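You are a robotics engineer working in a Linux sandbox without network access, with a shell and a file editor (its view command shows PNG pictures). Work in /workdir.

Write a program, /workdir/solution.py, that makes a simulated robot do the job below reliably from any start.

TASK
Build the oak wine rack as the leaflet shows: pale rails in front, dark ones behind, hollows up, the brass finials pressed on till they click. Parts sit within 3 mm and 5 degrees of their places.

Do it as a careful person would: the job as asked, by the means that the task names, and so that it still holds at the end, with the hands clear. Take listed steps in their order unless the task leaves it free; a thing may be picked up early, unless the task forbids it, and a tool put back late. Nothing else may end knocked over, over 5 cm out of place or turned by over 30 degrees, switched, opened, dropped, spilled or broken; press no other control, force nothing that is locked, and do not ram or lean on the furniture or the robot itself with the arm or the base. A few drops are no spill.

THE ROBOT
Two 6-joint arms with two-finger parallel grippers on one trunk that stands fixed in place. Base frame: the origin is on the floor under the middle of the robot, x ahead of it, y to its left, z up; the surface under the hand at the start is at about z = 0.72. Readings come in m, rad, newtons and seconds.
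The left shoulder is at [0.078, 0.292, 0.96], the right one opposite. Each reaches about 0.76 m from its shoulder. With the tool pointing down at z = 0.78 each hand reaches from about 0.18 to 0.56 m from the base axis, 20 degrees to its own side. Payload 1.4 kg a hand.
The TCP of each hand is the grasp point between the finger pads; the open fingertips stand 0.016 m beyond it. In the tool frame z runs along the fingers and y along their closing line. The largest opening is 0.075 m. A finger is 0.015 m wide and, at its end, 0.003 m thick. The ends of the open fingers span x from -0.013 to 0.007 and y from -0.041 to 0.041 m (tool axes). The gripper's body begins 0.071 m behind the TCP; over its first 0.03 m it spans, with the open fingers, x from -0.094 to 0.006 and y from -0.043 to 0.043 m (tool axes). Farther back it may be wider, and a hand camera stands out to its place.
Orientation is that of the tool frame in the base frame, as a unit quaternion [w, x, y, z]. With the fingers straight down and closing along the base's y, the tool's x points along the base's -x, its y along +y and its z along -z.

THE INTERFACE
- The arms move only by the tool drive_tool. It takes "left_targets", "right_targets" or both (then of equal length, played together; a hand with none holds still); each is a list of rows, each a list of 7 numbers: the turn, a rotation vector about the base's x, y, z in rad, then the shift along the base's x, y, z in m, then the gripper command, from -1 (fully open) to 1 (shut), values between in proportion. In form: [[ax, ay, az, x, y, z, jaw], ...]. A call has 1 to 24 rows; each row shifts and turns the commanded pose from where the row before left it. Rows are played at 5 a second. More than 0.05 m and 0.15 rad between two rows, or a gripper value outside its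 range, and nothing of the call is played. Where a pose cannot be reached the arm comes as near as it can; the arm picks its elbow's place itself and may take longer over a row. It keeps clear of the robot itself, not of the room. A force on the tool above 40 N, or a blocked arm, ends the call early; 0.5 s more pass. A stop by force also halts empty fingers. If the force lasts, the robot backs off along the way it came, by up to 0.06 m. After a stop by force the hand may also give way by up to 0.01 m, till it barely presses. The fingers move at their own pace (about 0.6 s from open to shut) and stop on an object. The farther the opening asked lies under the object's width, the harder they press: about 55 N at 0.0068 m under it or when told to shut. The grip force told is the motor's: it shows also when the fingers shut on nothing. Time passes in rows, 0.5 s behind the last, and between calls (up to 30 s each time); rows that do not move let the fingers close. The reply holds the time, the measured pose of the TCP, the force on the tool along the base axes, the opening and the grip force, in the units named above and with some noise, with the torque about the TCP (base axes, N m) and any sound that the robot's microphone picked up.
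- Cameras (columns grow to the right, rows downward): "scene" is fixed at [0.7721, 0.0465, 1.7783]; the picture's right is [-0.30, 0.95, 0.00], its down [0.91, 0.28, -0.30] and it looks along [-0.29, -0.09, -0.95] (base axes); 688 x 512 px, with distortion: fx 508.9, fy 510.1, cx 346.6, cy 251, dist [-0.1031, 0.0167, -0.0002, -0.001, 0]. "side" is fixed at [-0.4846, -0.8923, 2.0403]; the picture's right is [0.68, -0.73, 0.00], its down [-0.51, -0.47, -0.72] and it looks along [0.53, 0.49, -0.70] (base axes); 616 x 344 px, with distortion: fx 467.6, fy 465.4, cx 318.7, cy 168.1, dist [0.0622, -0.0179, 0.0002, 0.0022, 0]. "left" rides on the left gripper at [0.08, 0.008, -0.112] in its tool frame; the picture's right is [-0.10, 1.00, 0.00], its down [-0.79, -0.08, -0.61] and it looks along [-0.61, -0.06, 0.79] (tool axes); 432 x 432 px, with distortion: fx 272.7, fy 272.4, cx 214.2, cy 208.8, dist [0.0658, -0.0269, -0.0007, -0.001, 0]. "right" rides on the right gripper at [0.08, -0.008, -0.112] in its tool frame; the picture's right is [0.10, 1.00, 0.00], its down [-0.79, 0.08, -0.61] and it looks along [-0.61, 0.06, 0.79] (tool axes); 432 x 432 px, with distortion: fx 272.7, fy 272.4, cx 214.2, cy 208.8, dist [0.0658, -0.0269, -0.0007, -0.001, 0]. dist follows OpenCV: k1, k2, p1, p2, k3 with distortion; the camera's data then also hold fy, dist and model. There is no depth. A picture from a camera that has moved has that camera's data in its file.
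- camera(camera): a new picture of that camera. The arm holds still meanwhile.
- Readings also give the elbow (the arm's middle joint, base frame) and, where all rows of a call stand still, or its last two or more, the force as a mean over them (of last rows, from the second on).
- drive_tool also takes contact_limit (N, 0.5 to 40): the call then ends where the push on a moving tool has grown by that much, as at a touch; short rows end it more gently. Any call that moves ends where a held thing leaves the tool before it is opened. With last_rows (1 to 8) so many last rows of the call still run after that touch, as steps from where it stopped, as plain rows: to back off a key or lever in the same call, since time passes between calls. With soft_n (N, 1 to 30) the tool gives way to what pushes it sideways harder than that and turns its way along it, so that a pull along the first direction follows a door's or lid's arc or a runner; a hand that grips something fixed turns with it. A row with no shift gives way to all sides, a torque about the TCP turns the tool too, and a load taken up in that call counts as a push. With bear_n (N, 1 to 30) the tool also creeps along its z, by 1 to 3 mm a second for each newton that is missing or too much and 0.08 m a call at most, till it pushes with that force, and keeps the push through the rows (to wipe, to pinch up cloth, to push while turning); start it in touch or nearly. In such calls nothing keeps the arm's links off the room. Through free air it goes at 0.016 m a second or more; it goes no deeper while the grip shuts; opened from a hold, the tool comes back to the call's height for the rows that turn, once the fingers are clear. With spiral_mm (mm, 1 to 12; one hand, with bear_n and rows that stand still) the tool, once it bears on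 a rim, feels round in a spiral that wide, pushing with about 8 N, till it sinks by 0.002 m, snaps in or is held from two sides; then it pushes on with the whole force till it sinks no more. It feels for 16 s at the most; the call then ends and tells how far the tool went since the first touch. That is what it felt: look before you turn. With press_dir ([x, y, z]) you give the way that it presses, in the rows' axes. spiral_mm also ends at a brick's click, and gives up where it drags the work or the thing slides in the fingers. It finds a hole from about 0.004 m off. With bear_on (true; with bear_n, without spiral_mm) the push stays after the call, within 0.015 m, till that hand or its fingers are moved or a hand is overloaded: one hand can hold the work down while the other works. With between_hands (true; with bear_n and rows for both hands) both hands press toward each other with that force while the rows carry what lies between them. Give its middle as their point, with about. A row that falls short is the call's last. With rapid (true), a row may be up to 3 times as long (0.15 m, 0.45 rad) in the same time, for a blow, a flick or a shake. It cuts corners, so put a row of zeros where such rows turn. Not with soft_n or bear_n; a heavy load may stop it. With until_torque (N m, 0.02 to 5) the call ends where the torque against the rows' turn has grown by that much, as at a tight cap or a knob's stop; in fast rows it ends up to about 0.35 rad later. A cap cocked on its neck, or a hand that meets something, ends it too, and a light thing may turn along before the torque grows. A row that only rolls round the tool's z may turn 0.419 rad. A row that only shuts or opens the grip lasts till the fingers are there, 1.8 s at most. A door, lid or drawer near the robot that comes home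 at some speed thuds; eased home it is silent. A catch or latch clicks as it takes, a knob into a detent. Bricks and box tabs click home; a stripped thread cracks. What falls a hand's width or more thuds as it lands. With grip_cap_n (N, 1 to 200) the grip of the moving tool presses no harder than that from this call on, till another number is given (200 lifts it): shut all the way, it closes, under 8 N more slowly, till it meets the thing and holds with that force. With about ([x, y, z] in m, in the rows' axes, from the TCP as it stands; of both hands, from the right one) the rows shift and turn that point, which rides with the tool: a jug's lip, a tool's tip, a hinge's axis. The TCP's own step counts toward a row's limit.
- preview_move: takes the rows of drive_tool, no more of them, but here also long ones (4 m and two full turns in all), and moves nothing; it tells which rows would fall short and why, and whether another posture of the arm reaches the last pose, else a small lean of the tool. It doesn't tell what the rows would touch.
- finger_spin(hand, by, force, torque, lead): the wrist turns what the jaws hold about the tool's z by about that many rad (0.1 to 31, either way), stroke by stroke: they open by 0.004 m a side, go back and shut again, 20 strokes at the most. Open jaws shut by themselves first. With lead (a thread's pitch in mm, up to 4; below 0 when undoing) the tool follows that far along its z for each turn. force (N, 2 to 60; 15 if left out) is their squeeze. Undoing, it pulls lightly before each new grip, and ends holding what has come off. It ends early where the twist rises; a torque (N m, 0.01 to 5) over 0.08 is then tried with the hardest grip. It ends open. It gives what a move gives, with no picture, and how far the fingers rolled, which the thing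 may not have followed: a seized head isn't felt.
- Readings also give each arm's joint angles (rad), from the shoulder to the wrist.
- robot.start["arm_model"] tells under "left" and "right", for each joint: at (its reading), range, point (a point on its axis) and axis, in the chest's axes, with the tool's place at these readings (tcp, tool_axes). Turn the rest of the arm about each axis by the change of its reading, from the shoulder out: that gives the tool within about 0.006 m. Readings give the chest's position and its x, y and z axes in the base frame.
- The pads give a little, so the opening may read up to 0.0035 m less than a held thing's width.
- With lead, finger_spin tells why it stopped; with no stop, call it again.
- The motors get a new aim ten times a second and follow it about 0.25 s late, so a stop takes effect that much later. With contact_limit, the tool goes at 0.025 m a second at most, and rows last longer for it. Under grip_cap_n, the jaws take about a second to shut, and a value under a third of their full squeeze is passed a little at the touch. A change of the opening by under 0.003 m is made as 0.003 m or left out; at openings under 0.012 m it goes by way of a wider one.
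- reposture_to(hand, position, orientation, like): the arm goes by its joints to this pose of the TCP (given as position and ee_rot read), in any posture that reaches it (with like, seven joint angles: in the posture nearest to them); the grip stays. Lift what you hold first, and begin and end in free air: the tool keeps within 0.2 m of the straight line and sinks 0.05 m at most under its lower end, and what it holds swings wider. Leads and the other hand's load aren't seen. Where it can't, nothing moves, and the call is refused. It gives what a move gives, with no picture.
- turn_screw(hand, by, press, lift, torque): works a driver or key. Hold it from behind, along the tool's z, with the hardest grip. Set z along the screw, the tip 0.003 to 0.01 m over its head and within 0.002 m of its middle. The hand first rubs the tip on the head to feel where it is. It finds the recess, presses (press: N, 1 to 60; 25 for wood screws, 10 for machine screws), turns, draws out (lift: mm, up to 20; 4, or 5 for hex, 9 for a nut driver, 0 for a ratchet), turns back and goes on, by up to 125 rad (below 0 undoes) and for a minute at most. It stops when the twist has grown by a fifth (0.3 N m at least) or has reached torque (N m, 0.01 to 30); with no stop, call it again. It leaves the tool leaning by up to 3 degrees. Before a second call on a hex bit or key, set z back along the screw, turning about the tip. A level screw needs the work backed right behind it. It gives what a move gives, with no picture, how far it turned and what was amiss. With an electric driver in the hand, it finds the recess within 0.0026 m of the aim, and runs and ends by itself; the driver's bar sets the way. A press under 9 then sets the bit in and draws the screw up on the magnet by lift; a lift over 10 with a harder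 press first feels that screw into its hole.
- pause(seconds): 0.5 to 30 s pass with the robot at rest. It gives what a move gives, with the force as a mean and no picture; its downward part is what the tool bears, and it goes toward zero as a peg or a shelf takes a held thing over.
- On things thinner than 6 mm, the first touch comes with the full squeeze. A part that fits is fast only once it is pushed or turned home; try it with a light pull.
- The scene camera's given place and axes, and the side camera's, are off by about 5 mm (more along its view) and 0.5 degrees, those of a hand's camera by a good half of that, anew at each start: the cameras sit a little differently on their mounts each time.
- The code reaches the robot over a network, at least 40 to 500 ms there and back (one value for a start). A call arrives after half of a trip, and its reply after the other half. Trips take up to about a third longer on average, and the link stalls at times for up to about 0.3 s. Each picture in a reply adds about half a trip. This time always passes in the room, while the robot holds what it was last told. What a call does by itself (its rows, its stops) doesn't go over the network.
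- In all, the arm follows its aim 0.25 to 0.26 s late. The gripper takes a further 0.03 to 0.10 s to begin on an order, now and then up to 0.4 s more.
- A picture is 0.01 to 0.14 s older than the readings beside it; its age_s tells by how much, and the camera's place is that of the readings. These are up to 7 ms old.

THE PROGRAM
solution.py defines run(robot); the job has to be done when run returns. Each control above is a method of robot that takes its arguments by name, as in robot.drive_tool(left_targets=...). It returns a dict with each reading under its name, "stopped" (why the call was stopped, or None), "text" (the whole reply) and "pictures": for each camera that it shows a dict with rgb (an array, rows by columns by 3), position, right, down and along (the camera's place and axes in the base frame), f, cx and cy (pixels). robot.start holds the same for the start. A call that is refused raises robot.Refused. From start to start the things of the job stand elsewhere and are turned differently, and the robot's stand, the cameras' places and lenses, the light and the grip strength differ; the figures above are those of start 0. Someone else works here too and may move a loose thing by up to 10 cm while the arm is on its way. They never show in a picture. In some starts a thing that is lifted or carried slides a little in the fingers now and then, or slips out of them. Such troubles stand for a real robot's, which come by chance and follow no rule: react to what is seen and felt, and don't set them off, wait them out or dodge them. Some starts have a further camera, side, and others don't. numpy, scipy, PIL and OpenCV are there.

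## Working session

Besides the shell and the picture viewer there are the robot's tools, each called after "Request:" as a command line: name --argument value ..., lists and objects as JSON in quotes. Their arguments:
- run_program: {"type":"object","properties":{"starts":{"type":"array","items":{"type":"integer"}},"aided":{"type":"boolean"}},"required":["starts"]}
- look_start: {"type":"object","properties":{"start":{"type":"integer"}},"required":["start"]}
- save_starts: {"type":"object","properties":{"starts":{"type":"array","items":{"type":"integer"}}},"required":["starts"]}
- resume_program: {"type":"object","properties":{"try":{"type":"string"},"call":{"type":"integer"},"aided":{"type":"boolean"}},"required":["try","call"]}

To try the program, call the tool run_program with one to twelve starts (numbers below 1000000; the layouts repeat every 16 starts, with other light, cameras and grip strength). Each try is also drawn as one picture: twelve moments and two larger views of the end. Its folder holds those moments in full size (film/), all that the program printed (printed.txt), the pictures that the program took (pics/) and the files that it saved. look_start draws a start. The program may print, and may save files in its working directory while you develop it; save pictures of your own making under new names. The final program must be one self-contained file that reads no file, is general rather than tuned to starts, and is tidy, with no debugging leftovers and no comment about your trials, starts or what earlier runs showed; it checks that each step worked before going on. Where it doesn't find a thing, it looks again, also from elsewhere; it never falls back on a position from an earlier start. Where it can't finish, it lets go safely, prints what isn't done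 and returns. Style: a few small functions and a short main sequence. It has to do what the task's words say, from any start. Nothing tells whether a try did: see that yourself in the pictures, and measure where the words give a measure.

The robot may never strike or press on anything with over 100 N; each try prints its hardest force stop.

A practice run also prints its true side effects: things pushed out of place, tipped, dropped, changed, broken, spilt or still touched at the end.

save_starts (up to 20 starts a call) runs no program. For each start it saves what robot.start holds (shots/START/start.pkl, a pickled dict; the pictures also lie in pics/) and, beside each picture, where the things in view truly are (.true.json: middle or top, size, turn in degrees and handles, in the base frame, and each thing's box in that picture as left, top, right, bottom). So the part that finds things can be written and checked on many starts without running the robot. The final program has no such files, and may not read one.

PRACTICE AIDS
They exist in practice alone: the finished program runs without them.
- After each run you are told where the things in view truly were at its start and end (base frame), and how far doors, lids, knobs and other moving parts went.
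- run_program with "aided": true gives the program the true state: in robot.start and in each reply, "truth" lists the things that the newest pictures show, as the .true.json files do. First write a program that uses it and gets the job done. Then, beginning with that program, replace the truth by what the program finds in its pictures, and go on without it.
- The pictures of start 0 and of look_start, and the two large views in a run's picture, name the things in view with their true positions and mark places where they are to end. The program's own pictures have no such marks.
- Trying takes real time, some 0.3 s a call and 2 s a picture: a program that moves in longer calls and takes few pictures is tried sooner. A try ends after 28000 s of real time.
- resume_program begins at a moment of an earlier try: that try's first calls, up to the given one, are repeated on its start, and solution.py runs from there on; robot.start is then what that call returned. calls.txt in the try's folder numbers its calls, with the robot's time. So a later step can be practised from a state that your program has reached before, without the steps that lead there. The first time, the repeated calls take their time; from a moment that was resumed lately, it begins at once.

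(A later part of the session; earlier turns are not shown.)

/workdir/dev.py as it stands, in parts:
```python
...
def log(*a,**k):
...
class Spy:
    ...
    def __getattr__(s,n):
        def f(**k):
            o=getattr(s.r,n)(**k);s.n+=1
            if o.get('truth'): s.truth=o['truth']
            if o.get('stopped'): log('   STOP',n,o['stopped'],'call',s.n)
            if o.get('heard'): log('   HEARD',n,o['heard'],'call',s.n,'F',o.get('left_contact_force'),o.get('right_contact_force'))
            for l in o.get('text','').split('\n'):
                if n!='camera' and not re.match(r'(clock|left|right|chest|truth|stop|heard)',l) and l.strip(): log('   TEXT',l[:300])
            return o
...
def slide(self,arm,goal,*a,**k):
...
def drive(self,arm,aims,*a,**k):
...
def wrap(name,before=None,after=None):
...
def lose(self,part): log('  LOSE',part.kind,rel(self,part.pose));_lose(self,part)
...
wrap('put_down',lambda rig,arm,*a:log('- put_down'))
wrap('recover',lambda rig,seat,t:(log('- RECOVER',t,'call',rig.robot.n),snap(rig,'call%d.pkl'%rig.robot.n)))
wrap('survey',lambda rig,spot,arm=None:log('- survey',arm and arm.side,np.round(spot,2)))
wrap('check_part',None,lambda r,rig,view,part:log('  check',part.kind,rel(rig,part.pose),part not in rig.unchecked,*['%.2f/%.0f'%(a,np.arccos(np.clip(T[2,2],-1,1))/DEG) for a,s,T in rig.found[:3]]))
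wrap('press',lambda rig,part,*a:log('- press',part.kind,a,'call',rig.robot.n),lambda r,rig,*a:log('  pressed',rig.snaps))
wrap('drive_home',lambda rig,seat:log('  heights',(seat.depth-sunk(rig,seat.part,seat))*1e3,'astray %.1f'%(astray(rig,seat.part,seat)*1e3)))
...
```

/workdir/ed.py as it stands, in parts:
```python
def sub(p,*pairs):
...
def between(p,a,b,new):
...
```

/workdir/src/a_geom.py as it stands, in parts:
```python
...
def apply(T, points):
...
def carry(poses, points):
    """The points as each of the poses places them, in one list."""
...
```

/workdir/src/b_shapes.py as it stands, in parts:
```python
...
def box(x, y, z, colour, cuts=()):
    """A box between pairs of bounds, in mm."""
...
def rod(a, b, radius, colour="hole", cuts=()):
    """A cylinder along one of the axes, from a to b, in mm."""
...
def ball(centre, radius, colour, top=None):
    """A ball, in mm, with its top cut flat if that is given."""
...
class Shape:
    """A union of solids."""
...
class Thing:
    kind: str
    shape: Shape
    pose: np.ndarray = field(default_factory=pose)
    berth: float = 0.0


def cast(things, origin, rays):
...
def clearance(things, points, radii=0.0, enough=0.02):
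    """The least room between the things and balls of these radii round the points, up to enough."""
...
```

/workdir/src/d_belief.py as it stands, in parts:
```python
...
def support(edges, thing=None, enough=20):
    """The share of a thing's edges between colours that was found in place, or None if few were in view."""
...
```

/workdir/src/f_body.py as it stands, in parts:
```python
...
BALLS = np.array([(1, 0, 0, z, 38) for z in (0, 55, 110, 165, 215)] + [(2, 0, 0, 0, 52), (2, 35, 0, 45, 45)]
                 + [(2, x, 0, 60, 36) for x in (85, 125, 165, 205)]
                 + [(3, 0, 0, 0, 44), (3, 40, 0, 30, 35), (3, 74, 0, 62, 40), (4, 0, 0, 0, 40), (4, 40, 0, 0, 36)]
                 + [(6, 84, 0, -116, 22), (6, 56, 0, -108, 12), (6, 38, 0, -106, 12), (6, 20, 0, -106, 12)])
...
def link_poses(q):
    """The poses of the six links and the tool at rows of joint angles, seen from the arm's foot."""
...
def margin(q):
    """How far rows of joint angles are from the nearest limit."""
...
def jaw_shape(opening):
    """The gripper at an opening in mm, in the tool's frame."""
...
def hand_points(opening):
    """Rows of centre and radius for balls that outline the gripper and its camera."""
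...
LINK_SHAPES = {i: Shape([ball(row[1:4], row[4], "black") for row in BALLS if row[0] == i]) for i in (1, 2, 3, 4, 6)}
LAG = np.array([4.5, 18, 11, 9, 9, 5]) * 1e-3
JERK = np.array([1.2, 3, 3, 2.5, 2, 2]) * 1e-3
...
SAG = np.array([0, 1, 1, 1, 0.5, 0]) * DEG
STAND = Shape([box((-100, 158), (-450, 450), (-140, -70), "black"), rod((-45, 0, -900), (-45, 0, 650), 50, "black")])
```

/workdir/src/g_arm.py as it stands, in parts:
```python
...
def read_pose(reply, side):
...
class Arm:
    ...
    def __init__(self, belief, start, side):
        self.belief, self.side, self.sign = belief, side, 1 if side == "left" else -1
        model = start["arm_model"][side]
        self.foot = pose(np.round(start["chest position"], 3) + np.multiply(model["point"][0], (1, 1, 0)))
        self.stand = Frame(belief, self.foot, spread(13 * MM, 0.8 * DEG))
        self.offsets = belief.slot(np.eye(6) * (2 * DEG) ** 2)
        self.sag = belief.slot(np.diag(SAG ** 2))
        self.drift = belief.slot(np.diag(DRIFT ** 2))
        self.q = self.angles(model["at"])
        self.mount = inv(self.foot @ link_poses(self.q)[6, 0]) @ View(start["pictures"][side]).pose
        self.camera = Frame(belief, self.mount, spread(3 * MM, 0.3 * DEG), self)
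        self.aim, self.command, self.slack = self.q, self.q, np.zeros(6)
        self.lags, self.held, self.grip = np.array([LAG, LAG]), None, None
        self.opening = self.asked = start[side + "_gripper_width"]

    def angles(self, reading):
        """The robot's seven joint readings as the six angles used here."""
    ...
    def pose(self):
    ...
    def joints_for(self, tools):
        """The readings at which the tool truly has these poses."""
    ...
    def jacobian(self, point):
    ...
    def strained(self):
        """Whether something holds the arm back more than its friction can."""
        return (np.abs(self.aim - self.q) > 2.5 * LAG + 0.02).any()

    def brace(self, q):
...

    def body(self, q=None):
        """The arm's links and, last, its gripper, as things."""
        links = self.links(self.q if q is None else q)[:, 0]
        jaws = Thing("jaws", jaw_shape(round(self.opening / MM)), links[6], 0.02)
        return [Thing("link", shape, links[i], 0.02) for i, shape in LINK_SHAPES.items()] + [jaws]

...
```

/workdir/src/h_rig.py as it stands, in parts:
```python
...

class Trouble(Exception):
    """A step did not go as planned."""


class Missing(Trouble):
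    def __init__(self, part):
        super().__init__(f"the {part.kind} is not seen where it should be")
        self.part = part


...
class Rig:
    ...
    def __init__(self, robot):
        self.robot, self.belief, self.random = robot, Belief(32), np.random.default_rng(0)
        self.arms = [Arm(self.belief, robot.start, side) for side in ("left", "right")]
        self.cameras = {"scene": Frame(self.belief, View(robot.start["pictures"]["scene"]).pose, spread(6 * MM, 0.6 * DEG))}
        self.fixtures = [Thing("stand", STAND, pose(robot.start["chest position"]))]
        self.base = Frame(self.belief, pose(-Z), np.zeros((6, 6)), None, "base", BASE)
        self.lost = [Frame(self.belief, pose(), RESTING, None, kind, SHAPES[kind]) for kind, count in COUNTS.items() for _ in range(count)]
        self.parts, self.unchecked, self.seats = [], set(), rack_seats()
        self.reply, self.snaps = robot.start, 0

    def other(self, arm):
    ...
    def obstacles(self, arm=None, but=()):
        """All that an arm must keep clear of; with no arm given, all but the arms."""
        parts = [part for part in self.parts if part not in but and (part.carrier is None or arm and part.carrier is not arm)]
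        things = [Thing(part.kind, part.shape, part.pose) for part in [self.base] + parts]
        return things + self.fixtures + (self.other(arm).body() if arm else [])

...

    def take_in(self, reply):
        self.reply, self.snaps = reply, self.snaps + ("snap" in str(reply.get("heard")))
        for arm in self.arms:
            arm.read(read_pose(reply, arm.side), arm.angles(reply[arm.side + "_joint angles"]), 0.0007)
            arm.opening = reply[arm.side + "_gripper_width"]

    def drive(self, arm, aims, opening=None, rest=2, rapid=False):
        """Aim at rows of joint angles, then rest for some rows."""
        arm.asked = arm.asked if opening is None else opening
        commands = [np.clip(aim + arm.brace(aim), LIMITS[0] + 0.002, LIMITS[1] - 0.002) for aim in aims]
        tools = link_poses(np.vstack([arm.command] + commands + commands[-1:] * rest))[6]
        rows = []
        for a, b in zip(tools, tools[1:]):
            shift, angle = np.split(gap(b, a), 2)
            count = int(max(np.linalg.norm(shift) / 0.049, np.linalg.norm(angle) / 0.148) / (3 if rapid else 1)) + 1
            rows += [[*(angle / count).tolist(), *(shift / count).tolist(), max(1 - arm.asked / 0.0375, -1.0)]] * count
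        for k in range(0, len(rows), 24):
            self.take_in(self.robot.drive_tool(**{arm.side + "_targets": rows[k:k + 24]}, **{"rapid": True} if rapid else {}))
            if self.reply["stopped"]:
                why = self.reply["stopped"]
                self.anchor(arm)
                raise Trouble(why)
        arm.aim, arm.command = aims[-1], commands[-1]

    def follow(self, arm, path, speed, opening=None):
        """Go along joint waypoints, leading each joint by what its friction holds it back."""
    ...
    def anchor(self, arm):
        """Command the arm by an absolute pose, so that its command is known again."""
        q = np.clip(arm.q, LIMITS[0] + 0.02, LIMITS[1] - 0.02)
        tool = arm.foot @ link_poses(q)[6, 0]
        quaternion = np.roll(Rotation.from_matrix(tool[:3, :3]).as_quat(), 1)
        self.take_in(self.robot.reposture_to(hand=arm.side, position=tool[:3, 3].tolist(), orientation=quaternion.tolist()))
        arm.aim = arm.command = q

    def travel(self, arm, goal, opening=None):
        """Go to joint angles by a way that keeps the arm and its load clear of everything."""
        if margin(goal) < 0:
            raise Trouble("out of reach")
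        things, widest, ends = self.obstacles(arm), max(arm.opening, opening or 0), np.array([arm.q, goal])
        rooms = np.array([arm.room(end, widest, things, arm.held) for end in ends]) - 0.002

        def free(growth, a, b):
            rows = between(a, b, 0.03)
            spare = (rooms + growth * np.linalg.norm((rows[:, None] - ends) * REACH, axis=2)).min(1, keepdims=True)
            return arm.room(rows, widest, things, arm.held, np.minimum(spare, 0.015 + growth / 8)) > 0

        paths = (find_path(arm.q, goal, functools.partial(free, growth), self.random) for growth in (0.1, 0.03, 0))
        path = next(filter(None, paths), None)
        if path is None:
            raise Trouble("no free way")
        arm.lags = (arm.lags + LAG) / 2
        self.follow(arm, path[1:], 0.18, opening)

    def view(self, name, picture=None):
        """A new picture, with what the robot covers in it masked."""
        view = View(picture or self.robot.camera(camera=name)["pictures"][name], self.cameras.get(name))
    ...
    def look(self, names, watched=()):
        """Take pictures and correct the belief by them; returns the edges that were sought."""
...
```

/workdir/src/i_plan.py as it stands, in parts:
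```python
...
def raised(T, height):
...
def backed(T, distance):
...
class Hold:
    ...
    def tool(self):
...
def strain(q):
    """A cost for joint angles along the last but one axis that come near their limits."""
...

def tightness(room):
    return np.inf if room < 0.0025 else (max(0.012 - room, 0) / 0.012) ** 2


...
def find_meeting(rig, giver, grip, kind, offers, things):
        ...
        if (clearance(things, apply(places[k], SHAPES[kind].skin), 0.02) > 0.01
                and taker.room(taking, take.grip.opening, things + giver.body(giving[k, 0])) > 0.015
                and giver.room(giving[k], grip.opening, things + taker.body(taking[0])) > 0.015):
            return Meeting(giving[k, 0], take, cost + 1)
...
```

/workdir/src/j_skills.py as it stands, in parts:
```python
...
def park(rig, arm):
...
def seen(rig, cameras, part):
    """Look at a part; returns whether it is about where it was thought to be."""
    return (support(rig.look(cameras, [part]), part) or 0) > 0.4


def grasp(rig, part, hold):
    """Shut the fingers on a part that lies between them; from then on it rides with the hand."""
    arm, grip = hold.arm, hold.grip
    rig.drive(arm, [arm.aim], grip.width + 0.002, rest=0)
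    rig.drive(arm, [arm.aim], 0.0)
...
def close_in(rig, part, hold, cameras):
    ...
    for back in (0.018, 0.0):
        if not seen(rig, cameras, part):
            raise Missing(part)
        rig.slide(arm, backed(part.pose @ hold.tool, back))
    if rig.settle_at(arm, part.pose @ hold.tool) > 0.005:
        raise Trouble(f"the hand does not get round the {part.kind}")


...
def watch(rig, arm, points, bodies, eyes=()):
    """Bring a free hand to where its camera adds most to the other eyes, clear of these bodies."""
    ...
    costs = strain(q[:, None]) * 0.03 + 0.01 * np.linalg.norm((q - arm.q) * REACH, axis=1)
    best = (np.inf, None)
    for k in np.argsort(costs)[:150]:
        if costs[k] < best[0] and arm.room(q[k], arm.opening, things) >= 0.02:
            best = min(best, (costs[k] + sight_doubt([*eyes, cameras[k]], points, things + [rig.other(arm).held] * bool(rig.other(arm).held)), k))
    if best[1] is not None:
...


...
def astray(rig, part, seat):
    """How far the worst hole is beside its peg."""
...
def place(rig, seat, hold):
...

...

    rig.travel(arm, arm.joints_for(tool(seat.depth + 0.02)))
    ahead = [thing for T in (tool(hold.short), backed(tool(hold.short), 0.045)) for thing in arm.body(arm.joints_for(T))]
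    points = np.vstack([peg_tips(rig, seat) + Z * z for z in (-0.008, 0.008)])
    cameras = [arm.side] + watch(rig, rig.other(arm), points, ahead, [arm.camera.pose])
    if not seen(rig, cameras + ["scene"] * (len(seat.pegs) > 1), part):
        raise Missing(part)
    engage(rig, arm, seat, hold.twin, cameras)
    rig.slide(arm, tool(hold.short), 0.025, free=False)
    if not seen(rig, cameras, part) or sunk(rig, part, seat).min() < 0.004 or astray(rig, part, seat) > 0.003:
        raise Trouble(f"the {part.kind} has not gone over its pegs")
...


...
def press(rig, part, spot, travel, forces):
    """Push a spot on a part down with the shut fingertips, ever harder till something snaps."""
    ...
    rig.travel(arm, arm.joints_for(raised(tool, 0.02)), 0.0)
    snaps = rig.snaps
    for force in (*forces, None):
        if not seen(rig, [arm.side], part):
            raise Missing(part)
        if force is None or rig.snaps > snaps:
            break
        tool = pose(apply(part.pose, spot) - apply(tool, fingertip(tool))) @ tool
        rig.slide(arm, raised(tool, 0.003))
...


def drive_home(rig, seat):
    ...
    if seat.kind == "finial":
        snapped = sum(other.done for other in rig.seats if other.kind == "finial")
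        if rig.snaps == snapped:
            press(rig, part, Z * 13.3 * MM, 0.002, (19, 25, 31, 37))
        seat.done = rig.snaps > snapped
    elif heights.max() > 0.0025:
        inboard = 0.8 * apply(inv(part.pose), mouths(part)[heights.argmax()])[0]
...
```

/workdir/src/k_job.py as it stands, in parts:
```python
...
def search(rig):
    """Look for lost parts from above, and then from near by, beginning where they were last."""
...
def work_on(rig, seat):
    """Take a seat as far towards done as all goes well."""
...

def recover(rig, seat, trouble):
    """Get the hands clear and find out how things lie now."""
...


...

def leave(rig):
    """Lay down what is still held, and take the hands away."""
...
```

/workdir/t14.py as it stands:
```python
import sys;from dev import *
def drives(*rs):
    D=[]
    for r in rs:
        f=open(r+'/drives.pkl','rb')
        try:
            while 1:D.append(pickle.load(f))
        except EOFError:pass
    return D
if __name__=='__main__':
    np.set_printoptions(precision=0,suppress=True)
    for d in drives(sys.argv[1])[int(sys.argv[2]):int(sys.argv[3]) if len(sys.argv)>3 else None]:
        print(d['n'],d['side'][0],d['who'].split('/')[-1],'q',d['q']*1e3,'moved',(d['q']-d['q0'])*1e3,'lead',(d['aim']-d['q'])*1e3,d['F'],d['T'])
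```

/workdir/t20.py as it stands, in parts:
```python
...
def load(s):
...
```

```bash
cd /workdir && cat ed.py; cat > e1.py <<'E'
from ed import *
sub('src/b_shapes.py',("    berth: float = 0.0\n","    berth: float = 0.0\n    as_read: bool = False\n"))
sub('src/f_body.py',
("""STAND = Shape([box((-100, 158), (-450, 450), (-140, -70), "black"), rod((-45, 0, -900), (-45, 0, 650), 50, "black")])""",
 """STAND = Shape([box((-100, 158), (-450, 450), (-140, -70), "black"), rod((-45, 0, -900), (-45, 0, 650), 50, "black"),
               ball((0, 0, 560), 100, "black"), *[rod((60, y, -70), (60, y, 10), 50, "black") for y in (-300, 300)]])"""))
sub('src/g_arm.py',
("        self.opening = self.asked = start[side + \"_gripper_width\"]\n","        self.opening = self.asked = start[side + \"_gripper_width\"]\n        self.shunned = []\n"),
("""        \"\"\"Whether something holds the arm back more than its friction can.\"\"\"
        return (np.abs(self.aim - self.q) > 2.5 * LAG + 0.02).any()
""","""        \"\"\"Whether something holds the arm back more than its friction can; a stretched elbow wanders more.\"\"\"
        return (np.abs(self.aim - self.q) > (2.5 * LAG + 0.02) * max(1, -2 * self.q[2])).any()

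    def effort(self, q):
        \"\"\"A cost for joint angles, along the last but one axis, near their limits or near where a step went wrong.\"\"\"
        least = margin(q).min(-1)
        cost = (np.maximum(0.35 - least, 0) / 0.3) ** 2 + 0.05 * np.abs(q[..., 0, 4:]).sum(-1)
        for posture in self.shunned:
            cost += 0.6 * np.exp(-((q - posture) ** 2).sum(-1).min(-1) / 0.3 ** 2)
        return np.where(least > 0.06, cost, np.inf)
"""))
between('src/g_arm.py','    def body(self',None,'''    def body(self, q=None, as_read=False):
        """The arm's links and, last, its gripper, as things."""
        q = self.q if q is None else q
        links = (self.foot @ link_poses(q) if as_read else self.links(q))[:, 0]
        shapes = [(shape, links[i]) for i, shape in LINK_SHAPES.items()] + [(jaw_shape(round(self.opening / MM)), links[6])]
        return [Thing("arm", shape, T, 0.015 if as_read else 0.02, as_read) for shape, T in shapes]

    def bulk(self, q=None):
        """The arm as an obstacle: where it truly is, and where the robot's own guard takes it to be."""
        return self.body(q) + self.body(q, True)

    def room(self, q, opening, things, load=None, spare=0.0):
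        """The least room for the arm with its load at rows of joint angles, less a spare for each row."""
        hand, spare = hand_points(round(opening / MM)), np.ones((len(np.atleast_2d(q)), 1)) * spare
        loaded = np.vstack([hand, np.pad(apply(load.local, load.shape.skin), ((0, 0), (0, 1)))]) if load else hand
        true, read, least = self.links(q), self.foot @ link_poses(q), 0.02
        for links, balls, as_read in ((true, loaded, False), (read, hand, True)):
            some = [thing for thing in things if thing.as_read == as_read]
            centres = np.einsum("bnij,bj->nbi", links[ARM_BALLS[:, 0]], np.c_[ARM_BALLS[:, 1:4] * MM, np.ones(len(ARM_BALLS))])
            least = clearance(some, centres.reshape(-1, 4)[:, :3], (ARM_BALLS[:, 4] * MM + spare).ravel(), least)
            least = clearance(some, carry(links[6], balls[:, :3]), (balls[:, 3] + spare).ravel(), least)
        folded = carry(np.linalg.solve(read[1], read[6]), loaded[:, :3])
        return clearance([UPPER_ARM], folded, (loaded[:, 3] + spare).ravel(), least)
''')
sub('src/f_body.py',("LAG = np.array([4.5","UPPER_ARM = Thing(\"arm\", LINK_SHAPES[1], berth=0.02)\nARM_BALLS = BALLS[(BALLS[:, 0] < 6) & ((BALLS[:, 0] > 1) | (BALLS[:, 3] > 100))]\nLAG = np.array([4.5"))
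E
grep -n "strain(" src/*.py dry.py
```

```text
def sub(p,*pairs):
    s=open(p).read()
    for a,b in pairs:
        assert s.count(a)==1,(p,a,s.count(a))
        s=s.replace(a,b)
    open(p,'w').write(s)
def between(p,a,b,new):
    s=open(p).read();i=s.index(a);j=s.index(b,i) if b else len(s);open(p,'w').write(s[:i]+new+s[j:])
src/i_plan.py:89:def strain(q):
src/i_plan.py:106:    costs, found = strain(q), []
src/i_plan.py:148:    ease = strain(giving) + 2 * (places[:, 2, 3] - TABLE) + 0.5 * (1 - np.abs(places[:, 2, 2]))
src/i_plan.py:154:        costs = take.cost + ease + strain(taking)
src/j_skills.py:124:    costs = strain(q[:, None]) * 0.03 + 0.01 * np.linalg.norm((q - arm.q) * REACH, axis=1)
src/j_skills.py:223:        for k in np.flatnonzero(strain(q) < np.inf):
src/j_skills.py:225:            options.append((100 * give + 0.3 * strain(q[k]) + 0.3 * tools[k, 2, 2] + rig.random.uniform(0, 0.05), arm, tools[k]))
```

```bash
cd /workdir && python3 e1.py && cat > e2.py <<'E'
from ed import *
sub('src/g_arm.py',("a stretched elbow wanders more.","joints that are nearly in line wander more."),("max(1, -2 * self.q[2])","max(1, -2 * self.q[2], 1.4 * abs(self.q[4]))"))
between('src/i_plan.py','def strain(q):','def tightness','')
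sub('src/i_plan.py',("costs, found = strain(q), []","costs, found = arm.effort(q), []"),("ease = strain(giving)","ease = giver.effort(giving)"),("ease + strain(taking)","ease + taker.effort(taking)"),
 ("things + giver.body(giving[k, 0])","things + giver.bulk(giving[k, 0])"),("things + taker.body(taking[0])","things + taker.bulk(taking[0])"))
between('src/h_rig.py','class Trouble(Exception):','def between','''class Trouble(Exception):
    """A step did not go as planned; that may put a part's place in doubt."""

    def __init__(self, why, part=None):
        super().__init__(why)
        self.part = part


''')
sub('src/h_rig.py',
('''        self.fixtures = [Thing("stand", STAND, pose(robot.start["chest position"]))]''',
 '''        self.fixtures = [Thing("stand", STAND, pose(robot.start["chest position"]), 0.01 * as_read, as_read) for as_read in (False, True)]'''),
("self.reply, self.snaps = robot.start, 0","self.reply, self.snapped = robot.start, False"),
("self.other(arm).body() if arm","self.other(arm).bulk() if arm"),
('''    def take_in(self, reply):
        self.reply, self.snaps = reply, self.snaps + ("snap" in str(reply.get("heard")))
        for arm in self.arms:
            arm.read(read_pose(reply, arm.side), arm.angles(reply[arm.side + "_joint angles"]), 0.0007)
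            arm.opening = reply[arm.side + "_gripper_width"]
''','''    def order(self, control, **arguments):
        """Make a move and take in its readings; returns why it ended early, if it did."""
        try:
            reply = self.reply = control(**arguments)
        except self.robot.Refused as refusal:
            return str(refusal)
        self.snapped |= "snap" in str(reply.get("heard"))
        for arm in self.arms:
            arm.read(read_pose(reply, arm.side), arm.angles(reply[arm.side + "_joint angles"]), 0.0007)
            arm.opening = reply[arm.side + "_gripper_width"]
        return reply["stopped"] or next((name for name in reply if "out of reach" in name), None)
'''),
('''            self.take_in(self.robot.drive_tool(**{arm.side + "_targets": rows[k:k + 24]}, **{"rapid": True} if rapid else {}))
            if self.reply["stopped"]:
                why = self.reply["stopped"]
''','''            if why := self.order(self.robot.drive_tool, **{arm.side + "_targets": rows[k:k + 24]}, rapid=rapid):
'''),
('''        self.take_in(self.robot.reposture_to(hand=arm.side, position=tool[:3, 3].tolist(), orientation=quaternion.tolist()))
''','''        self.order(self.robot.reposture_to, hand=arm.side, position=tool[:3, 3].tolist(), orientation=quaternion.tolist(),
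                   like=list(self.reply[arm.side + "_joint angles"]))
'''),
("np.minimum(spare, 0.015 + growth / 8))","np.minimum(spare, 0.015 + growth / 8 * (1 + len(arm.shunned))))"),
("""        self.follow(arm, path[1:], 0.18, opening)
""","""        self.follow(arm, path[1:], 0.18, opening)
        if arm.strained():
            raise Trouble(f"the {arm.side} arm is held back")
"""))
sub('src/j_skills.py',
('''    return (support(rig.look(cameras, [part]), part) or 0) > 0.4
''','''    return (support(rig.look(cameras, [part]), part) or 0) > 0.4


def insist_on(rig, cameras, part):
    if not seen(rig, cameras, part):
        raise Trouble(f"the {part.kind} is not seen where it should be", part)
'''),
('''        if not seen(rig, cameras, part):
            raise Missing(part)
        rig.slide(arm, backed''','''        insist_on(rig, cameras, part)
        rig.slide(arm, backed'''),
('''    if not seen(rig, cameras + ["scene"] * (len(seat.pegs) > 1), part):
        raise Missing(part)
''','''    insist_on(rig, cameras + ["scene"] * (len(seat.pegs) > 1), part)
'''),
('''    if not seen(rig, cameras, part):
        raise Missing(part)


def fingertip''','''    insist_on(rig, cameras, part)


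def fingertip'''),
("astray(rig, part, seat) > 0.003","astray(rig, part, seat) > 0.007"),
("for thing in arm.body(arm.joints_for(T))","for thing in arm.bulk(arm.joints_for(T))"),
("costs = strain(q[:, None]) * 0.03","costs = arm.effort(q[:, None]) * 0.03"),
("""    best = (np.inf, None)
""","""    screens = [thing for thing in things if not thing.as_read] + [other.held for other in rig.arms if other.held]
    best = (np.inf, None)
"""),
("points, things + [rig.other(arm).held] * bool(rig.other(arm).held)), k))","points, screens), k))"),
("""        for k in np.flatnonzero(strain(q) < np.inf):
""","""        costs = 0.3 * arm.effort(q) + 0.3 * tools[:, 2, 2]
        for k in np.flatnonzero(costs < np.inf):
"""),
("100 * give + 0.3 * strain(q[k]) + 0.3 * tools[k, 2, 2] + rig.random.uniform(0, 0.05), arm","100 * give + costs[k], arm"),
("""    snaps = rig.snaps
    for force in (*forces, None):
        if not seen(rig, [arm.side], part):
            raise Missing(part)
        if force is None or rig.snaps > snaps:
            break
""","""    for force in (*forces, None):
        rig.look([arm.side], [part])
        if force is None or rig.snapped:
            break
"""),
("""        snapped = sum(other.done for other in rig.seats if other.kind == "finial")
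        if rig.snaps == snapped:
            press(rig, part, Z * 13.3 * MM, 0.002, (19, 25, 31, 37))
        seat.done = rig.snaps > snapped
    elif""","""        if not rig.snapped:
            press(rig, part, Z * 13.3 * MM, 0.002, (19, 25, 31, 37))
        if not rig.snapped:
            raise Trouble("the finial does not click", part)
        seat.done = True
    elif"""))
between('src/k_job.py','def recover(','def leave(','''def seen_again(rig, part):
    """Look at a fitted part from other places; returns whether it is there."""
    for arm in rig.arms * 2:
        park(rig, rig.other(arm))
        if seen(rig, watch(rig, arm, apply(part.pose, part.shape.bounds), []) + ["scene"], part):
            return True
        arm.shunned.append(arm.q)
    return False


def get_clear(rig, arm, rise):
    """Lift a held part off what it touches, or open an empty hand and draw it back."""
    arm.shunned.append(arm.q)
    if arm.held and arm.opening < arm.grip.width - 0.008:
        rig.lose(arm.held)
        arm.held = None
    if arm.room(arm.q, arm.opening, rig.obstacles(None if arm.held else arm), arm.held) < 0.01:
        if not arm.held and arm.opening > 0.008:
            rig.drive(arm, [arm.aim], max(arm.opening, 0.044))
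        rig.slide(arm, raised(arm.pose, rise) if arm.held else backed(arm.pose, 0.04), free=False)


def recover(rig, seat, doubtful):
    """Get the hands clear and find out how things lie now."""
    for arm in sorted(rig.arms, key=lambda arm: bool(arm.held)):
        with contextlib.suppress(Trouble):
            get_clear(rig, arm, seat.depth + 0.01)
        rig.anchor(arm)
    if doubtful in rig.parts and not doubtful.carrier and not (doubtful is seat.part and seen_again(rig, doubtful)):
        rig.lose(doubtful)
        seat.part = None
    search(rig)


def fill(rig, seat):
    """Work on a seat, getting over troubles on the way; returns whether it is done."""
    rig.snapped = False
    for arm in rig.arms:
        arm.shunned.clear()
    for _ in range(10):
        try:
            work_on(rig, seat)
        except Trouble as trouble:
            print(f"{seat.kind}, tier {seat.tier + 1}: {trouble}")
            with contextlib.suppress(Trouble):
                recover(rig, seat, trouble.part)
        if seat.done:
            break
    return seat.done


''')
sub('dev.py',("            if o.get('stopped'): log","            for kk in o:\n                if 'out of reach' in kk: log('   SHORT',kk,o[kk],'call',s.n)\n            if o.get('stopped'): log"),
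("            o=getattr(s.r,n)(**k);s.n+=1\n","            try: o=getattr(s.r,n)(**k);s.n+=1\n            except s.Refused as e: log('   REFUSED',n,e);raise\n"),
("log('  pressed',rig.snaps)","log('  pressed',rig.snapped)"),
("wrap('recover',lambda rig,seat,t:(log('- RECOVER',t,","wrap('recover',lambda rig,seat,t:(log('- RECOVER',sys.exc_info()[1],"))
E
python3 e2.py; grep -n "Missing\|snaps\|take_in" src/*.py dev.py dry.py; grep -n "RECOVER" runs/018_start{3,9}/log.txt
```

```text
src/j_skills.py:244:    """Push a spot on a part down with the shut fingertips, ever harder till something snaps."""
src/j_skills.py:262:    """Press a finial till it snaps, and any other part where it sits high."""
runs/018_start3/log.txt:691:- RECOVER the finial has not gone over its pegs call 747
runs/018_start9/log.txt:254:- RECOVER the hand does not get round the dark rail call 240
runs/018_start9/log.txt:320:- RECOVER the dark rail does not go over its pegs call 309
```

```bash
cd /workdir && python3 lv.py runs/018_start3/log.txt 668 692; echo; python3 lv.py runs/018_start9/log.txt 268 345 | grep -v "step want \[.*\] got.*XXX" | cut -c1-170
```

```text
668  look#178 [right] [0.87]  finial 0.71 d[0.7 -.1 0.1 -1.9 2.2 0.3] 
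669 - place r p[-7 0 6] z[0.8 0 -.6] y[0 1 0] c0.05 s0 call 723
670   travel right left [5.3 -8.2 11.1 -16.6 -5.1 1.3] cpu 0.1 clock 1183.8
671   travel left left [1.2 -.3 -8.2 4.3 8.9 4] cpu 0.0 clock 1189.2
672  look#179 [right, left] [0.77, 0.82]  finial 0.87 d[-.2 -.1 -.2 0.4 1.9 1.9] 
673   slide [0.5 -.3 -11.5] left [0.6 1.4 3.5 3.1 -11.5 3.7] F [2.6 1.5 1.1] w 20.5
674  look#180 [right, left] [0.75, 0.8]  finial 0.75 d[0.2 0.2 -.1 -.8 3 1.8] 
675    step want [0 0 0 -5 0 8.5] got [-.6 -1.2 0.2 -1.6 -1.6 9.3] lead [2.2 -19.6 11 -22.3 -9.7 3.9] F [1.4 0.9 -.3]
676    step want [0 0 0 -3.3 0 2.2] got [0.3 -1.6 4.5 -12.5 -.6 0] lead [1.9 -18 6.5 -13.1 -9.2 6.1] F [2.3 2.3 0]
677    step want [0 0 0 5 0 3.2] got [-2.2 0.9 -1.2 13.4 2.5 1.9] lead [4.1 -18.9 7.7 -1.7 -11.6 7.3] F [1 0 -.4]
678    step want [0 0 0 -6.2 0 0] got [1.6 0.3 -.9 -.2 -3.9 3.8] lead [2.5 -19.3 8.5 -19.9 -7.7 3.6] F [0.7 0.4 -.8]
679    step want [0 0 0 -5.9 0 1.8] got [-2 0.2 -2.1 -1.3 0.1 3.5] lead [4.5 -19.5 10.6 -24.5 -7.8 4] F [0.2 -.3 -.7]
680    step want [0 0 0 -3.6 0 0] got [1.9 -.1 -4.6 -7 -1.7 -1.5] lead [2.6 -19.4 15.2 -21.2 -6.1 5.5] F [1.3 0.1 -1.2]
681    step want [0 0 6.1 0 5.1 -9.3] got [-.2 -1.4 1.8 -1.5 12.2 -7.4] lead [2.8 -17.9 19.5 -19.7 0.8 -6.9] F [1.8 1.1 0.2]
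682    step want [0 0 0 8.4 0 -8.1] got [0 -3.6 13.4 11.5 0.5 -10.5] lead [2.8 -14.3 6.1 3.6 0.3 -4.5] F [1.5 0.1 0.4]
683    step want [0 0 0 -13.4 0 0] got [-2.4 1.5 -3.3 -10.2 1.3 -4.2] lead [5.2 -15.8 9.4 -20.7 -1 -.3] F [0.3 -.4 -1.8]
684    step want [0 0 0 -4.2 0 0] got [0.6 1 -4.5 0.3 0.3 0.2] lead [4.6 -16.9 13.9 -25.3 -1.3 -.5] F [-1.5 -1.2 -1.2]
685   settle [0.5 1.2 0.6 0.1 -.6] -> [0 0 -.3 0 -.3]
686  look#181 [right, left] [0.77, 0.8]  finial 0.83 d[0.2 0 0 0.3 -1.1 0.7] 
687    step want [0 19.4 0 0 0 0] got [1.3 15.1 4 -21.1 -3.1 -.3] lead [3.6 20.1 11 -4.1 0.9 0.4] F [-.6 -.5 0.9]
688    step want [0 6.7 0 0 0 0] got [-.9 9 3 -5.4 0 0.8] lead [4.5 17.8 8 1.2 0.9 -.4] F [-1.1 -1.1 0.4]
689   slide [-4.7 -2.4 -2.4] left [-2.8 -.5 -1.8 -4.3 7.7 -2.1] F [3.5 1.4 0.6] w 20.5
690  look#182 [right, left] [0.72, 0.78]  finial 0.6 d[0 -.3 -.8 0.2 -1.1 -.6] 
691 - RECOVER the finial has not gone over its pegs call 747
692   slide [0 0 20] left [-.5 -.4 1.4 -.4 0.8 0.3] F [-2.8 -2.1 -1.3] w 20.5

268    step want [0 0 -16.4 20 0 -3.1] got [-.1 1 -21 26.9 0.1 -4.8] lead [4.5 19 -28.4 15.6 -12.1 -2.9] F [-.2 -1.2 0.6]
269   settle [1 -2.2 3.1 -.2 0.3 -.1] -> [0.4 -.1 -.3 -.4 0.1 0.2]
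270   slide [0 0 40] left [-.6 0.6 -1.9 10 -.6 -.4] F [0.8 -.9 -1.6] w 23.4
271  look#73 [left] [0.82]  dark rail 1.0 d[-.6 -.3 -1.1 -.3 1.6 -1.2] est-true [-.1 0.1 0.4] tilt 1
272 - place l p[91 0 9] z[-.8 0 -.6] y[0 -1 0] c0.55 s0 call 259
273   travel left left [-5.9 -16.8 38.2 -35.1 3.6 -9.1] cpu 0.5 clock 435.6
274   travel right left [-2.7 -2.3 -5.3 4.5 3.8 -.3] cpu 0.0 clock 440.0
275  look#74 [left, right, scene] [0.63, 0.83, 0.8]  dark rail 0.7 d[-7.3 4.2 -4 0.1 10.2 -14.7] est-true [1.8 -.2 1.1] tilt 1
276   slide [8.1 -7.8 -9.6] left [-2.9 -5.2 -12.3 11.6 22.7 -2.2] F [-3.3 1.6 -1.3] w 23.4
277  look#75 [left, right] [0.72, 0.88]  dark rail 0.7 d[0.9 -.2 0.5 1.2 -4.8 4.6] est-true [1.3 0.3 0.6] tilt 2
278    step want [-8.8 27.7 0 0 0 -3.1] got [-10.2 40.1 9.6 -3 1.6 -3.8] lead [-8.2 5.5 13.5 -18.4 10.7 -14.4] F [-2.6 1 -1]
279    step want [0 -14.2 0 -6.4 0 -1.9] got [-2.1 -13.5 9.9 -18.1 1.8 -3.6] lead [-6.1 -14.2 3.7 -6.7 8.8 -12.7] F [-.8 0 -.7]
280    step want [0 -14.3 9.4 0 5.8 0] got [0.7 -22.4 45.2 -22.9 0.1 1.3] lead [-6.7 -6.2 -27.3 16.2 14.6 -14.1] F [-2.4 0.6 -2.8]
281    step want [0 -9.1 0 0 5.6 0] got [-.4 19.6 -80.2 41.7 3.1 -.7] lead [-6.4 -38.1 52.9 -25.5 17.1 -13.3] F [3.9 -.9 -.5]
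282   settle [-2.3 -3.3 -4.8 -1.4 -3.4 -4.2 0.4 1.1] -> [-1.5 1 -2.3 -1.4 0.9 -2 0.1 0.8]
283  look#76 [left, right] [0.78, 0.86]  dark rail 0.75 d[0.7 -.8 -.2 3.6 1.1 11] est-true [-.1 0.5 1.1] tilt 1
284   settle [-2.8 1.5 -2.1 -.9 1.4 -2.1 0 0.7] -> [-2.8 1.5 -2.1 -.9 1.4 -2.1 0 0.7]
285    step want [0 32.5 0 0 0 0] got [-.2 24.5 -.5 -2.7 -4.6 -.4] lead [-5.7 19.4 53.6 -23.4 21.7 -11.8] F [0.7 0 2.7]
286    step want [0 7.1 0 0 0 0] got [0.3 -31.2 72.4 -57.3 -15.3 -4.8] lead [-5.9 57.6 -18.8 33.9 37 -7] F [-3.8 1.2 4.1]
287    step want [0 7.1 0 0 0 0] got [-.1 -15.9 33.2 -18.9 0.3 0.5] lead [-5.8 80.6 -52 52.8 36.7 -7.5] F [-3.5 0.2 4]
288    step want [0 7.1 0 0 0 0] got [-.4 27.7 -54.6 29.5 0.1 -6.1] lead [-5.5 59.9 2.6 23.3 36.6 -1.4] F [1.4 0.1 6.8]
289   slide [-3.1 5.1 7.9] left [2.9 3.2 13.9 -.5 -26.1 5.5] F [4.4 -.6 -1.4] w 23.4
290  look#77 [left, right] [0.75, 0.88]  dark rail 0.66 d[2.2 -1.9 7.2 0.2 -18.7 -2] est-true [0.2 0.7 0.8] tilt 0
291   settle [1.6 3.7 1.1 0.5 3.6 1.1 0 -.2] -> [1.6 3.7 1.1 0.5 3.6 1.1 0 -.2]
292    step want [0 12.7 0 0 0 0] got [0.8 18.9 -39.6 40.2 -3.8 5] lead [4.7 2.3 -21.5 -.3 26.5 1.2] F [2.7 -.9 0.5]
293    step want [0 7.1 0 0 0 0] got [0.6 -38.6 56.6 -57.7 1 0.3] lead [4.1 54.2 -78.1 57.4 25.4 1] F [-2.2 -.9 0.1]
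294    step want [0 7.1 0 0 0 0] got [-.2 39.9 -78 34 0 -.6] lead [4.3 21.4 -.1 23.3 25.4 1.6] F [2.9 -.8 4]
295    step want [0 7.1 0 0 0 0] got [-1 -37.4 79.5 -45.6 -1.3 0.5] lead [5.3 65.9 -79.6 68.9 26.7 1.1] F [-3.1 0.3 0.3]
296   slide [-3 6.8 0.1] left [4.9 -.2 -11.7 6.3 9.8 6.7] F [-6 0.8 -.9] w 23.4
297  look#78 [left, right] [0.75, 0.87]  dark rail 0.71 d[-2.9 0.3 -5.9 7.2 14.6 -7.3] est-true [0.2 -.6 1.5] tilt 0
298   settle [8 -1 -2.5 5.8 -1.1 -2.5 0 -.2] -> [8 -1 -2.5 5.8 -1.1 -2.5 0 -.2]
299    step want [0 36 0 0 0 0] got [0.8 21.6 7 -14.6 0.9 -.2] lead [2.9 55.1 -71.5 52.9 21.4 -4.8] F [-1.7 0.6 2.1]
300    step want [0 7.2 0 0 0 0] got [1.1 -8.7 17.9 -8.6 -.2 0.4] lead [1.9 71.1 -89.4 61.5 21.6 -5.2] F [-2.1 0.6 2.1]
301    step want [0 7.2 0 0 0 0] got [-.2 44.3 -87.7 42.2 -2.9 -1.7] lead [2.1 33.9 -1.8 19.2 24.5 -3.4] F [1.7 -1.1 5.3]
302    step want [0 7.2 0 0 0 0] got [0.8 -20.5 44.1 -28.7 -6.2 0] lead [1.3 61.7 -45.9 47.9 30.7 -3.5] F [-.9 0 3.8]
303   slide [4 0.5 5.8] left [-6.1 1.9 -15.4 18.8 57.1 0.1] F [-3.4 0.6 -1.4] w 23.4
304  look#79 [left, right] [0.75, 0.89]  dark rail 0.75 d[0.3 1.2 -.8 -3.4 0.1 4.7] est-true [0.5 0.1 1.2] tilt 4
305   settle [-4.9 0.6 -6 -4.2 0.5 -4.6 0.9 2.3] -> [-4.9 0.6 -6 -4.2 0.5 -4.6 0.9 2.3]
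306    step want [0 35.2 0 0 0 0] got [3.2 94.3 -120.4 90.7 3.5 1.1] lead [-1.2 -31.2 42.4 -43.5 13 -9.5] F [4.2 -1.4 0.2]
307    step want [0 7 0 0 0 0] got [0.2 -23.2 55.7 -56.3 -9.5 -4.4] lead [-1.5 53.6 -13.2 12.8 22.5 -5.2] F [-2 0.8 2.6]
308    step want [0 7 0 0 0 0] got [0.1 -18.4 39.3 -25.9 -.8 0.1] lead [-1.6 79.1 -52.5 38.8 23.3 -5.2] F [-4 1.3 2.7]
309    step want [0 7 0 0 0 0] got [-.1 23.3 -37.5 3.8 -17 -3.2] lead [-1.5 62.8 -15 35 40.3 -1.9] F [0.3 0 5.1]
310   slide [-9.4 2.8 5.5] left [0.6 -2 14.5 1.7 -33 -1.6] F [2.3 -.7 0.6] w 23.4
311  look#80 [left, right] [0.84, 0.84]  dark rail 0.7 d[2.9 0.2 7 -1.2 -24.1 -2] est-true [1.1 0.1 0.2] tilt 0
312    step want [-4.5 -14.5 12 0 0 -5.3] got [-1.8 -102.2 138.7 -69.7 -1.5 -5.4] lead [-9.4 61.4 -96.3 57.8 24.8 -9] F [-5.3 1.3 -2.4]
313   settle [-2.1 -1.3 1.1 -2.3 -1.4 1.4 0.1 -.3] -> [-.1 -1.1 -4.4 -.2 -1.2 -3.6 0.5 0.9]
314  look#81 [left, right] [0.67, 0.87]  dark rail 0.68 d[-7.8 1.6 -10.3 6.1 27.7 -1.5] est-true [-.6 0.6 -.1] tilt 0
315   settle [5.4 -1.9 -1.4 5.1 -1.9 -1 0.2 -.2] -> [5.4 -1.9 -1.4 5.1 -1.9 -1 0.2 -.2]
316    step want [0 28.8 0 0 0 0] got [-1.9 53.5 -69.6 29.7 1.2 -.8] lead [-6.8 37.3 -26.7 27 23.8 -7.1] F [2 -.3 2.1]
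317    step want [0 7.2 0 0 0 0] got [-.5 36 -63.1 26.2 -2.5 0.2] lead [-6.3 8.5 36.4 0.8 26.3 -7.3] F [3.1 -.4 5.6]
318    step want [0 7.2 0 0 0 0] got [0 10.5 -18.9 -9.4 -19 -.4] lead [-6.3 26.2 55.3 10.2 45.3 -6.8] F [1.3 0.1 8.6]
319    step want [0 7.2 0 0 0 0] got [0.4 -40.5 84.8 -52.9 -3.2 0.2] lead [-6.8 73.9 -29.5 63.1 48.5 -7] F [-3.7 1.1 4.4]
320 - RECOVER the dark rail does not go over its pegs call 309
321   travel left left [-6.7 13.9 -45.6 -7.2 -3 -6] cpu 0.1 clock 493.0
322   travel right left [-5.6 9.1 -5.5 1.8 -2.5 -10.2] cpu 0.0 clock 496.4
323  look#82 [scene] [0.82]
324 == seat 6 dark rail [0 1] call 312 clock 496.4 09:16:42
325 - hand_over r p[0 -4 4] z[-.5 0.6 -.6] y[0 -.7 -.7] c0.16 s0 [-158 191 164] tilt9 yaw103 call 312
326   travel left left [-11.1 4.2 16.3 -7 4.4 -13.8] cpu 0.0 clock 501.0
327   travel right left [-7.3 -11.4 4 0.1 2.9 -3.3] cpu 0.1 clock 509.6
328  look#83 [right, left] [0.84, 0.82]  dark rail 0.84 d[0.9 -2.2 -.9 2 7.2 -6.7] est-true [-1.8 0.6 1.1] tilt 10
329   slide [16.3 15.1 -11.6] left [3 -.5 3.4 10.6 -1 -2.7] F [-.5 -1.4 1.1] w 45.8
330  look#84 [right, left] [0.85, 0.83]  dark rail 0.82 d[0.3 0.1 -.1 0.8 3.1 -.3] est-true [-1.5 0.6 1.1] tilt 10
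331   slide [13.7 11.1 -5.8] left [0.4 -.6 0.8 4.3 -.9 -2.3] F [-1 -2 0.7] w 45.8
332   settle [0.5 -.6 0.8 0.3 -.1 -.1] -> [0.5 -.6 0.8 0.3 -.1 -.1]
333   slide [-11.8 32 29.3] left [0.1 0.8 0.8 3.4 -9.5 0.9] F [-.3 -.5 -.6] w 52.5
334  look#85 [right, left] [0.83, 0.81]  dark rail 0.77 d[0.5 -.2 0.3 0.9 3.2 1.4] est-true [-1 0.7 1.4] tilt 10
335   travel left left [-7.5 -11.6 5.2 -8.4 5.5 -14.3] cpu 0.0 clock 524.0
336 - place r p[-2 -3 3] z[-.5 0.6 -.6] y[0 -.7 -.7] c0.06 s0 call 328
337   travel right left [-1.6 -15.7 3.3 15 4.9 4.3] cpu 0.1 clock 528.8
338   travel left left [1.1 4 -5.7 15.4 -6.4 4.5] cpu 0.0 clock 534.0
339  look#86 [right, left, scene] [0.82, 0.76, 0.81]  dark rail 0.8 d[0.6 -.8 -.2 -.9 -3.1 -1.6] est-true [-.2 0.2 1.8] tilt 1
340   slide [-3.2 -.3 -9.3] left [-.9 1 0.5 4.5 6.5 2.9] F [-.5 -.7 0.5] w 32.9
341  look#87 [right, left] [0.79, 0.78]  dark rail 0.66 d[-.2 -.3 -.2 1.2 1.2 -.5] est-true [0.2 0.6 0.7] tilt 0
342    step want [0 0 0 0 8.2 0] got [-3.5 1.4 1.2 -1.8 12 -.6] lead [-4 13 4.6 -.3 12.1 7.5] F [0.7 -.2 -.8]
343   settle [-.5 1.2 -.2 0.2 1.3 -.5 0.1 0.2] -> [0.9 0 -.2 0.2 0.1 -.1 -.1 0]
344  look#88 [right, left] [0.8, 0.8]  dark rail 0.72 d[0.1 0.1 0.2 0.9 -.6 0.2] est-true [-.7 0.3 1.4] tilt 0
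345    step want [0 22.8 0 0 0 0] got [-1 24.3 -.5 -.9 0.7 0.3] lead [-4.8 13 5.6 -.8 11.7 6.9] F [-1.8 0.1 -.1]
```

```bash
cd /workdir && cat > t29.py <<'E'
import sys,glob
from dev import *
from t14 import drives
D=[d for r in glob.glob('runs/018_*')+glob.glob('runs/014_*') for d in drives(r) if d['who'].startswith('step/settle')]
q=np.array([d['q0'] for d in D]);un=np.array([(d['q']-d['q0'])*(np.abs(d['aim']-d['aim0'])<1e-9) for d in D]);mv=np.array([d['q']-d['q0'] for d in D])
cart=np.array([np.linalg.norm(jacobian(link_poses(a)[:,0],link_poses(a)[6,0,:3,3])[:3]@u) for a,u in zip(q,un)])
print(len(D))
for j,edges in ((2,[-1.3,-1.1,-1,-.9,-.8,-.7,-.6,-.4,-.2,0,.4,.8,1.5]),(4,[-1.6,-1.2,-1,-.7,-.3,.3,.7,1,1.2,1.6]),(1,[-1,0,.3,.6,.9,1.1,1.3,2])):
  for a,b in zip(edges,edges[1:]):
    m=(q[:,j]>a)&(q[:,j]<=b)
    if m.any(): print('J%d'%(j+1),a,b,m.sum(),'rms unasked',np.sqrt((un[m]**2).mean(0))*1e3,'cart %.2f'%(np.sqrt((cart[m]**2).mean())*1e3))
E
python3 t29.py
```

```text
817
J3 -1.3 -1.1 3 rms unasked [ 1.2   0.    7.97 40.26  1.66  0.  ] cart 8.85
J3 -1.1 -1 3 rms unasked [ 0.57  0.   46.3  27.47  2.12  0.88] cart 13.05
J3 -1 -0.9 30 rms unasked [1.1  5.42 9.97 7.93 1.33 1.35] cart 4.13
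J3 -0.9 -0.8 91 rms unasked [0.9  3.18 6.76 4.57 1.84 1.24] cart 2.78
J3 -0.8 -0.7 88 rms unasked [0.99 3.38 6.67 4.47 1.62 1.26] cart 2.87
J3 -0.7 -0.6 71 rms unasked [0.82 2.94 7.17 5.09 1.86 1.07] cart 2.40
J3 -0.6 -0.4 106 rms unasked [0.93 1.88 4.   2.32 1.18 1.16] cart 1.78
J3 -0.4 -0.2 133 rms unasked [1.02 1.74 3.79 3.22 1.62 1.04] cart 1.61
J3 -0.2 0 107 rms unasked [0.84 1.74 3.41 2.39 1.36 0.92] cart 1.56
J3 0 0.4 81 rms unasked [1.29 1.43 3.16 4.84 2.21 1.05] cart 1.69
J3 0.4 0.8 42 rms unasked [0.83 1.62 3.4  1.72 0.99 1.84] cart 1.40
J3 0.8 1.5 62 rms unasked [1.52 1.9  2.23 3.3  1.88 2.1 ] cart 1.49
J5 -1.6 -1.2 10 rms unasked [0.55 3.11 4.42 8.98 1.63 1.16] cart 2.12
J5 -1.2 -1 4 rms unasked [0.   2.25 2.55 2.62 3.63 0.  ] cart 1.49
J5 -1 -0.7 52 rms unasked [ 0.79  3.63 11.76 12.35  1.7   1.43] cart 4.40
J5 -0.7 -0.3 82 rms unasked [1.04 3.03 5.51 6.74 1.46 1.22] cart 2.51
J5 -0.3 0.3 546 rms unasked [1.03 2.11 5.3  3.02 1.71 1.05] cart 2.11
J5 0.3 0.7 91 rms unasked [1.18 3.11 4.88 4.34 1.18 1.84] cart 1.91
J5 0.7 1 31 rms unasked [0.76 2.33 3.32 3.51 1.6  2.15] cart 2.06
J5 1 1.2 1 rms unasked [ 2.31  0.    2.23 13.94  0.    0.  ] cart 3.70
J2 -1 0 1 rms unasked [2.85 0.   0.44 0.96 0.   1.99] cart 0.83
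J2 0 0.3 68 rms unasked [1.15 1.86 3.36 3.26 1.79 1.66] cart 1.60
J2 0.3 0.6 213 rms unasked [1.11 1.44 3.47 3.62 1.45 1.21] cart 1.54
J2 0.6 0.9 274 rms unasked [0.99 2.55 4.89 3.65 1.83 1.19] cart 2.05
J2 0.9 1.1 178 rms unasked [0.95 2.6  6.06 4.86 1.64 1.37] cart 2.59
J2 1.1 1.3 79 rms unasked [ 0.95  3.94 11.86 10.29  1.32  0.89] cart 4.16
J2 1.3 2 4 rms unasked [0.35 5.77 8.05 2.72 1.44 1.76] cart 4.75
```

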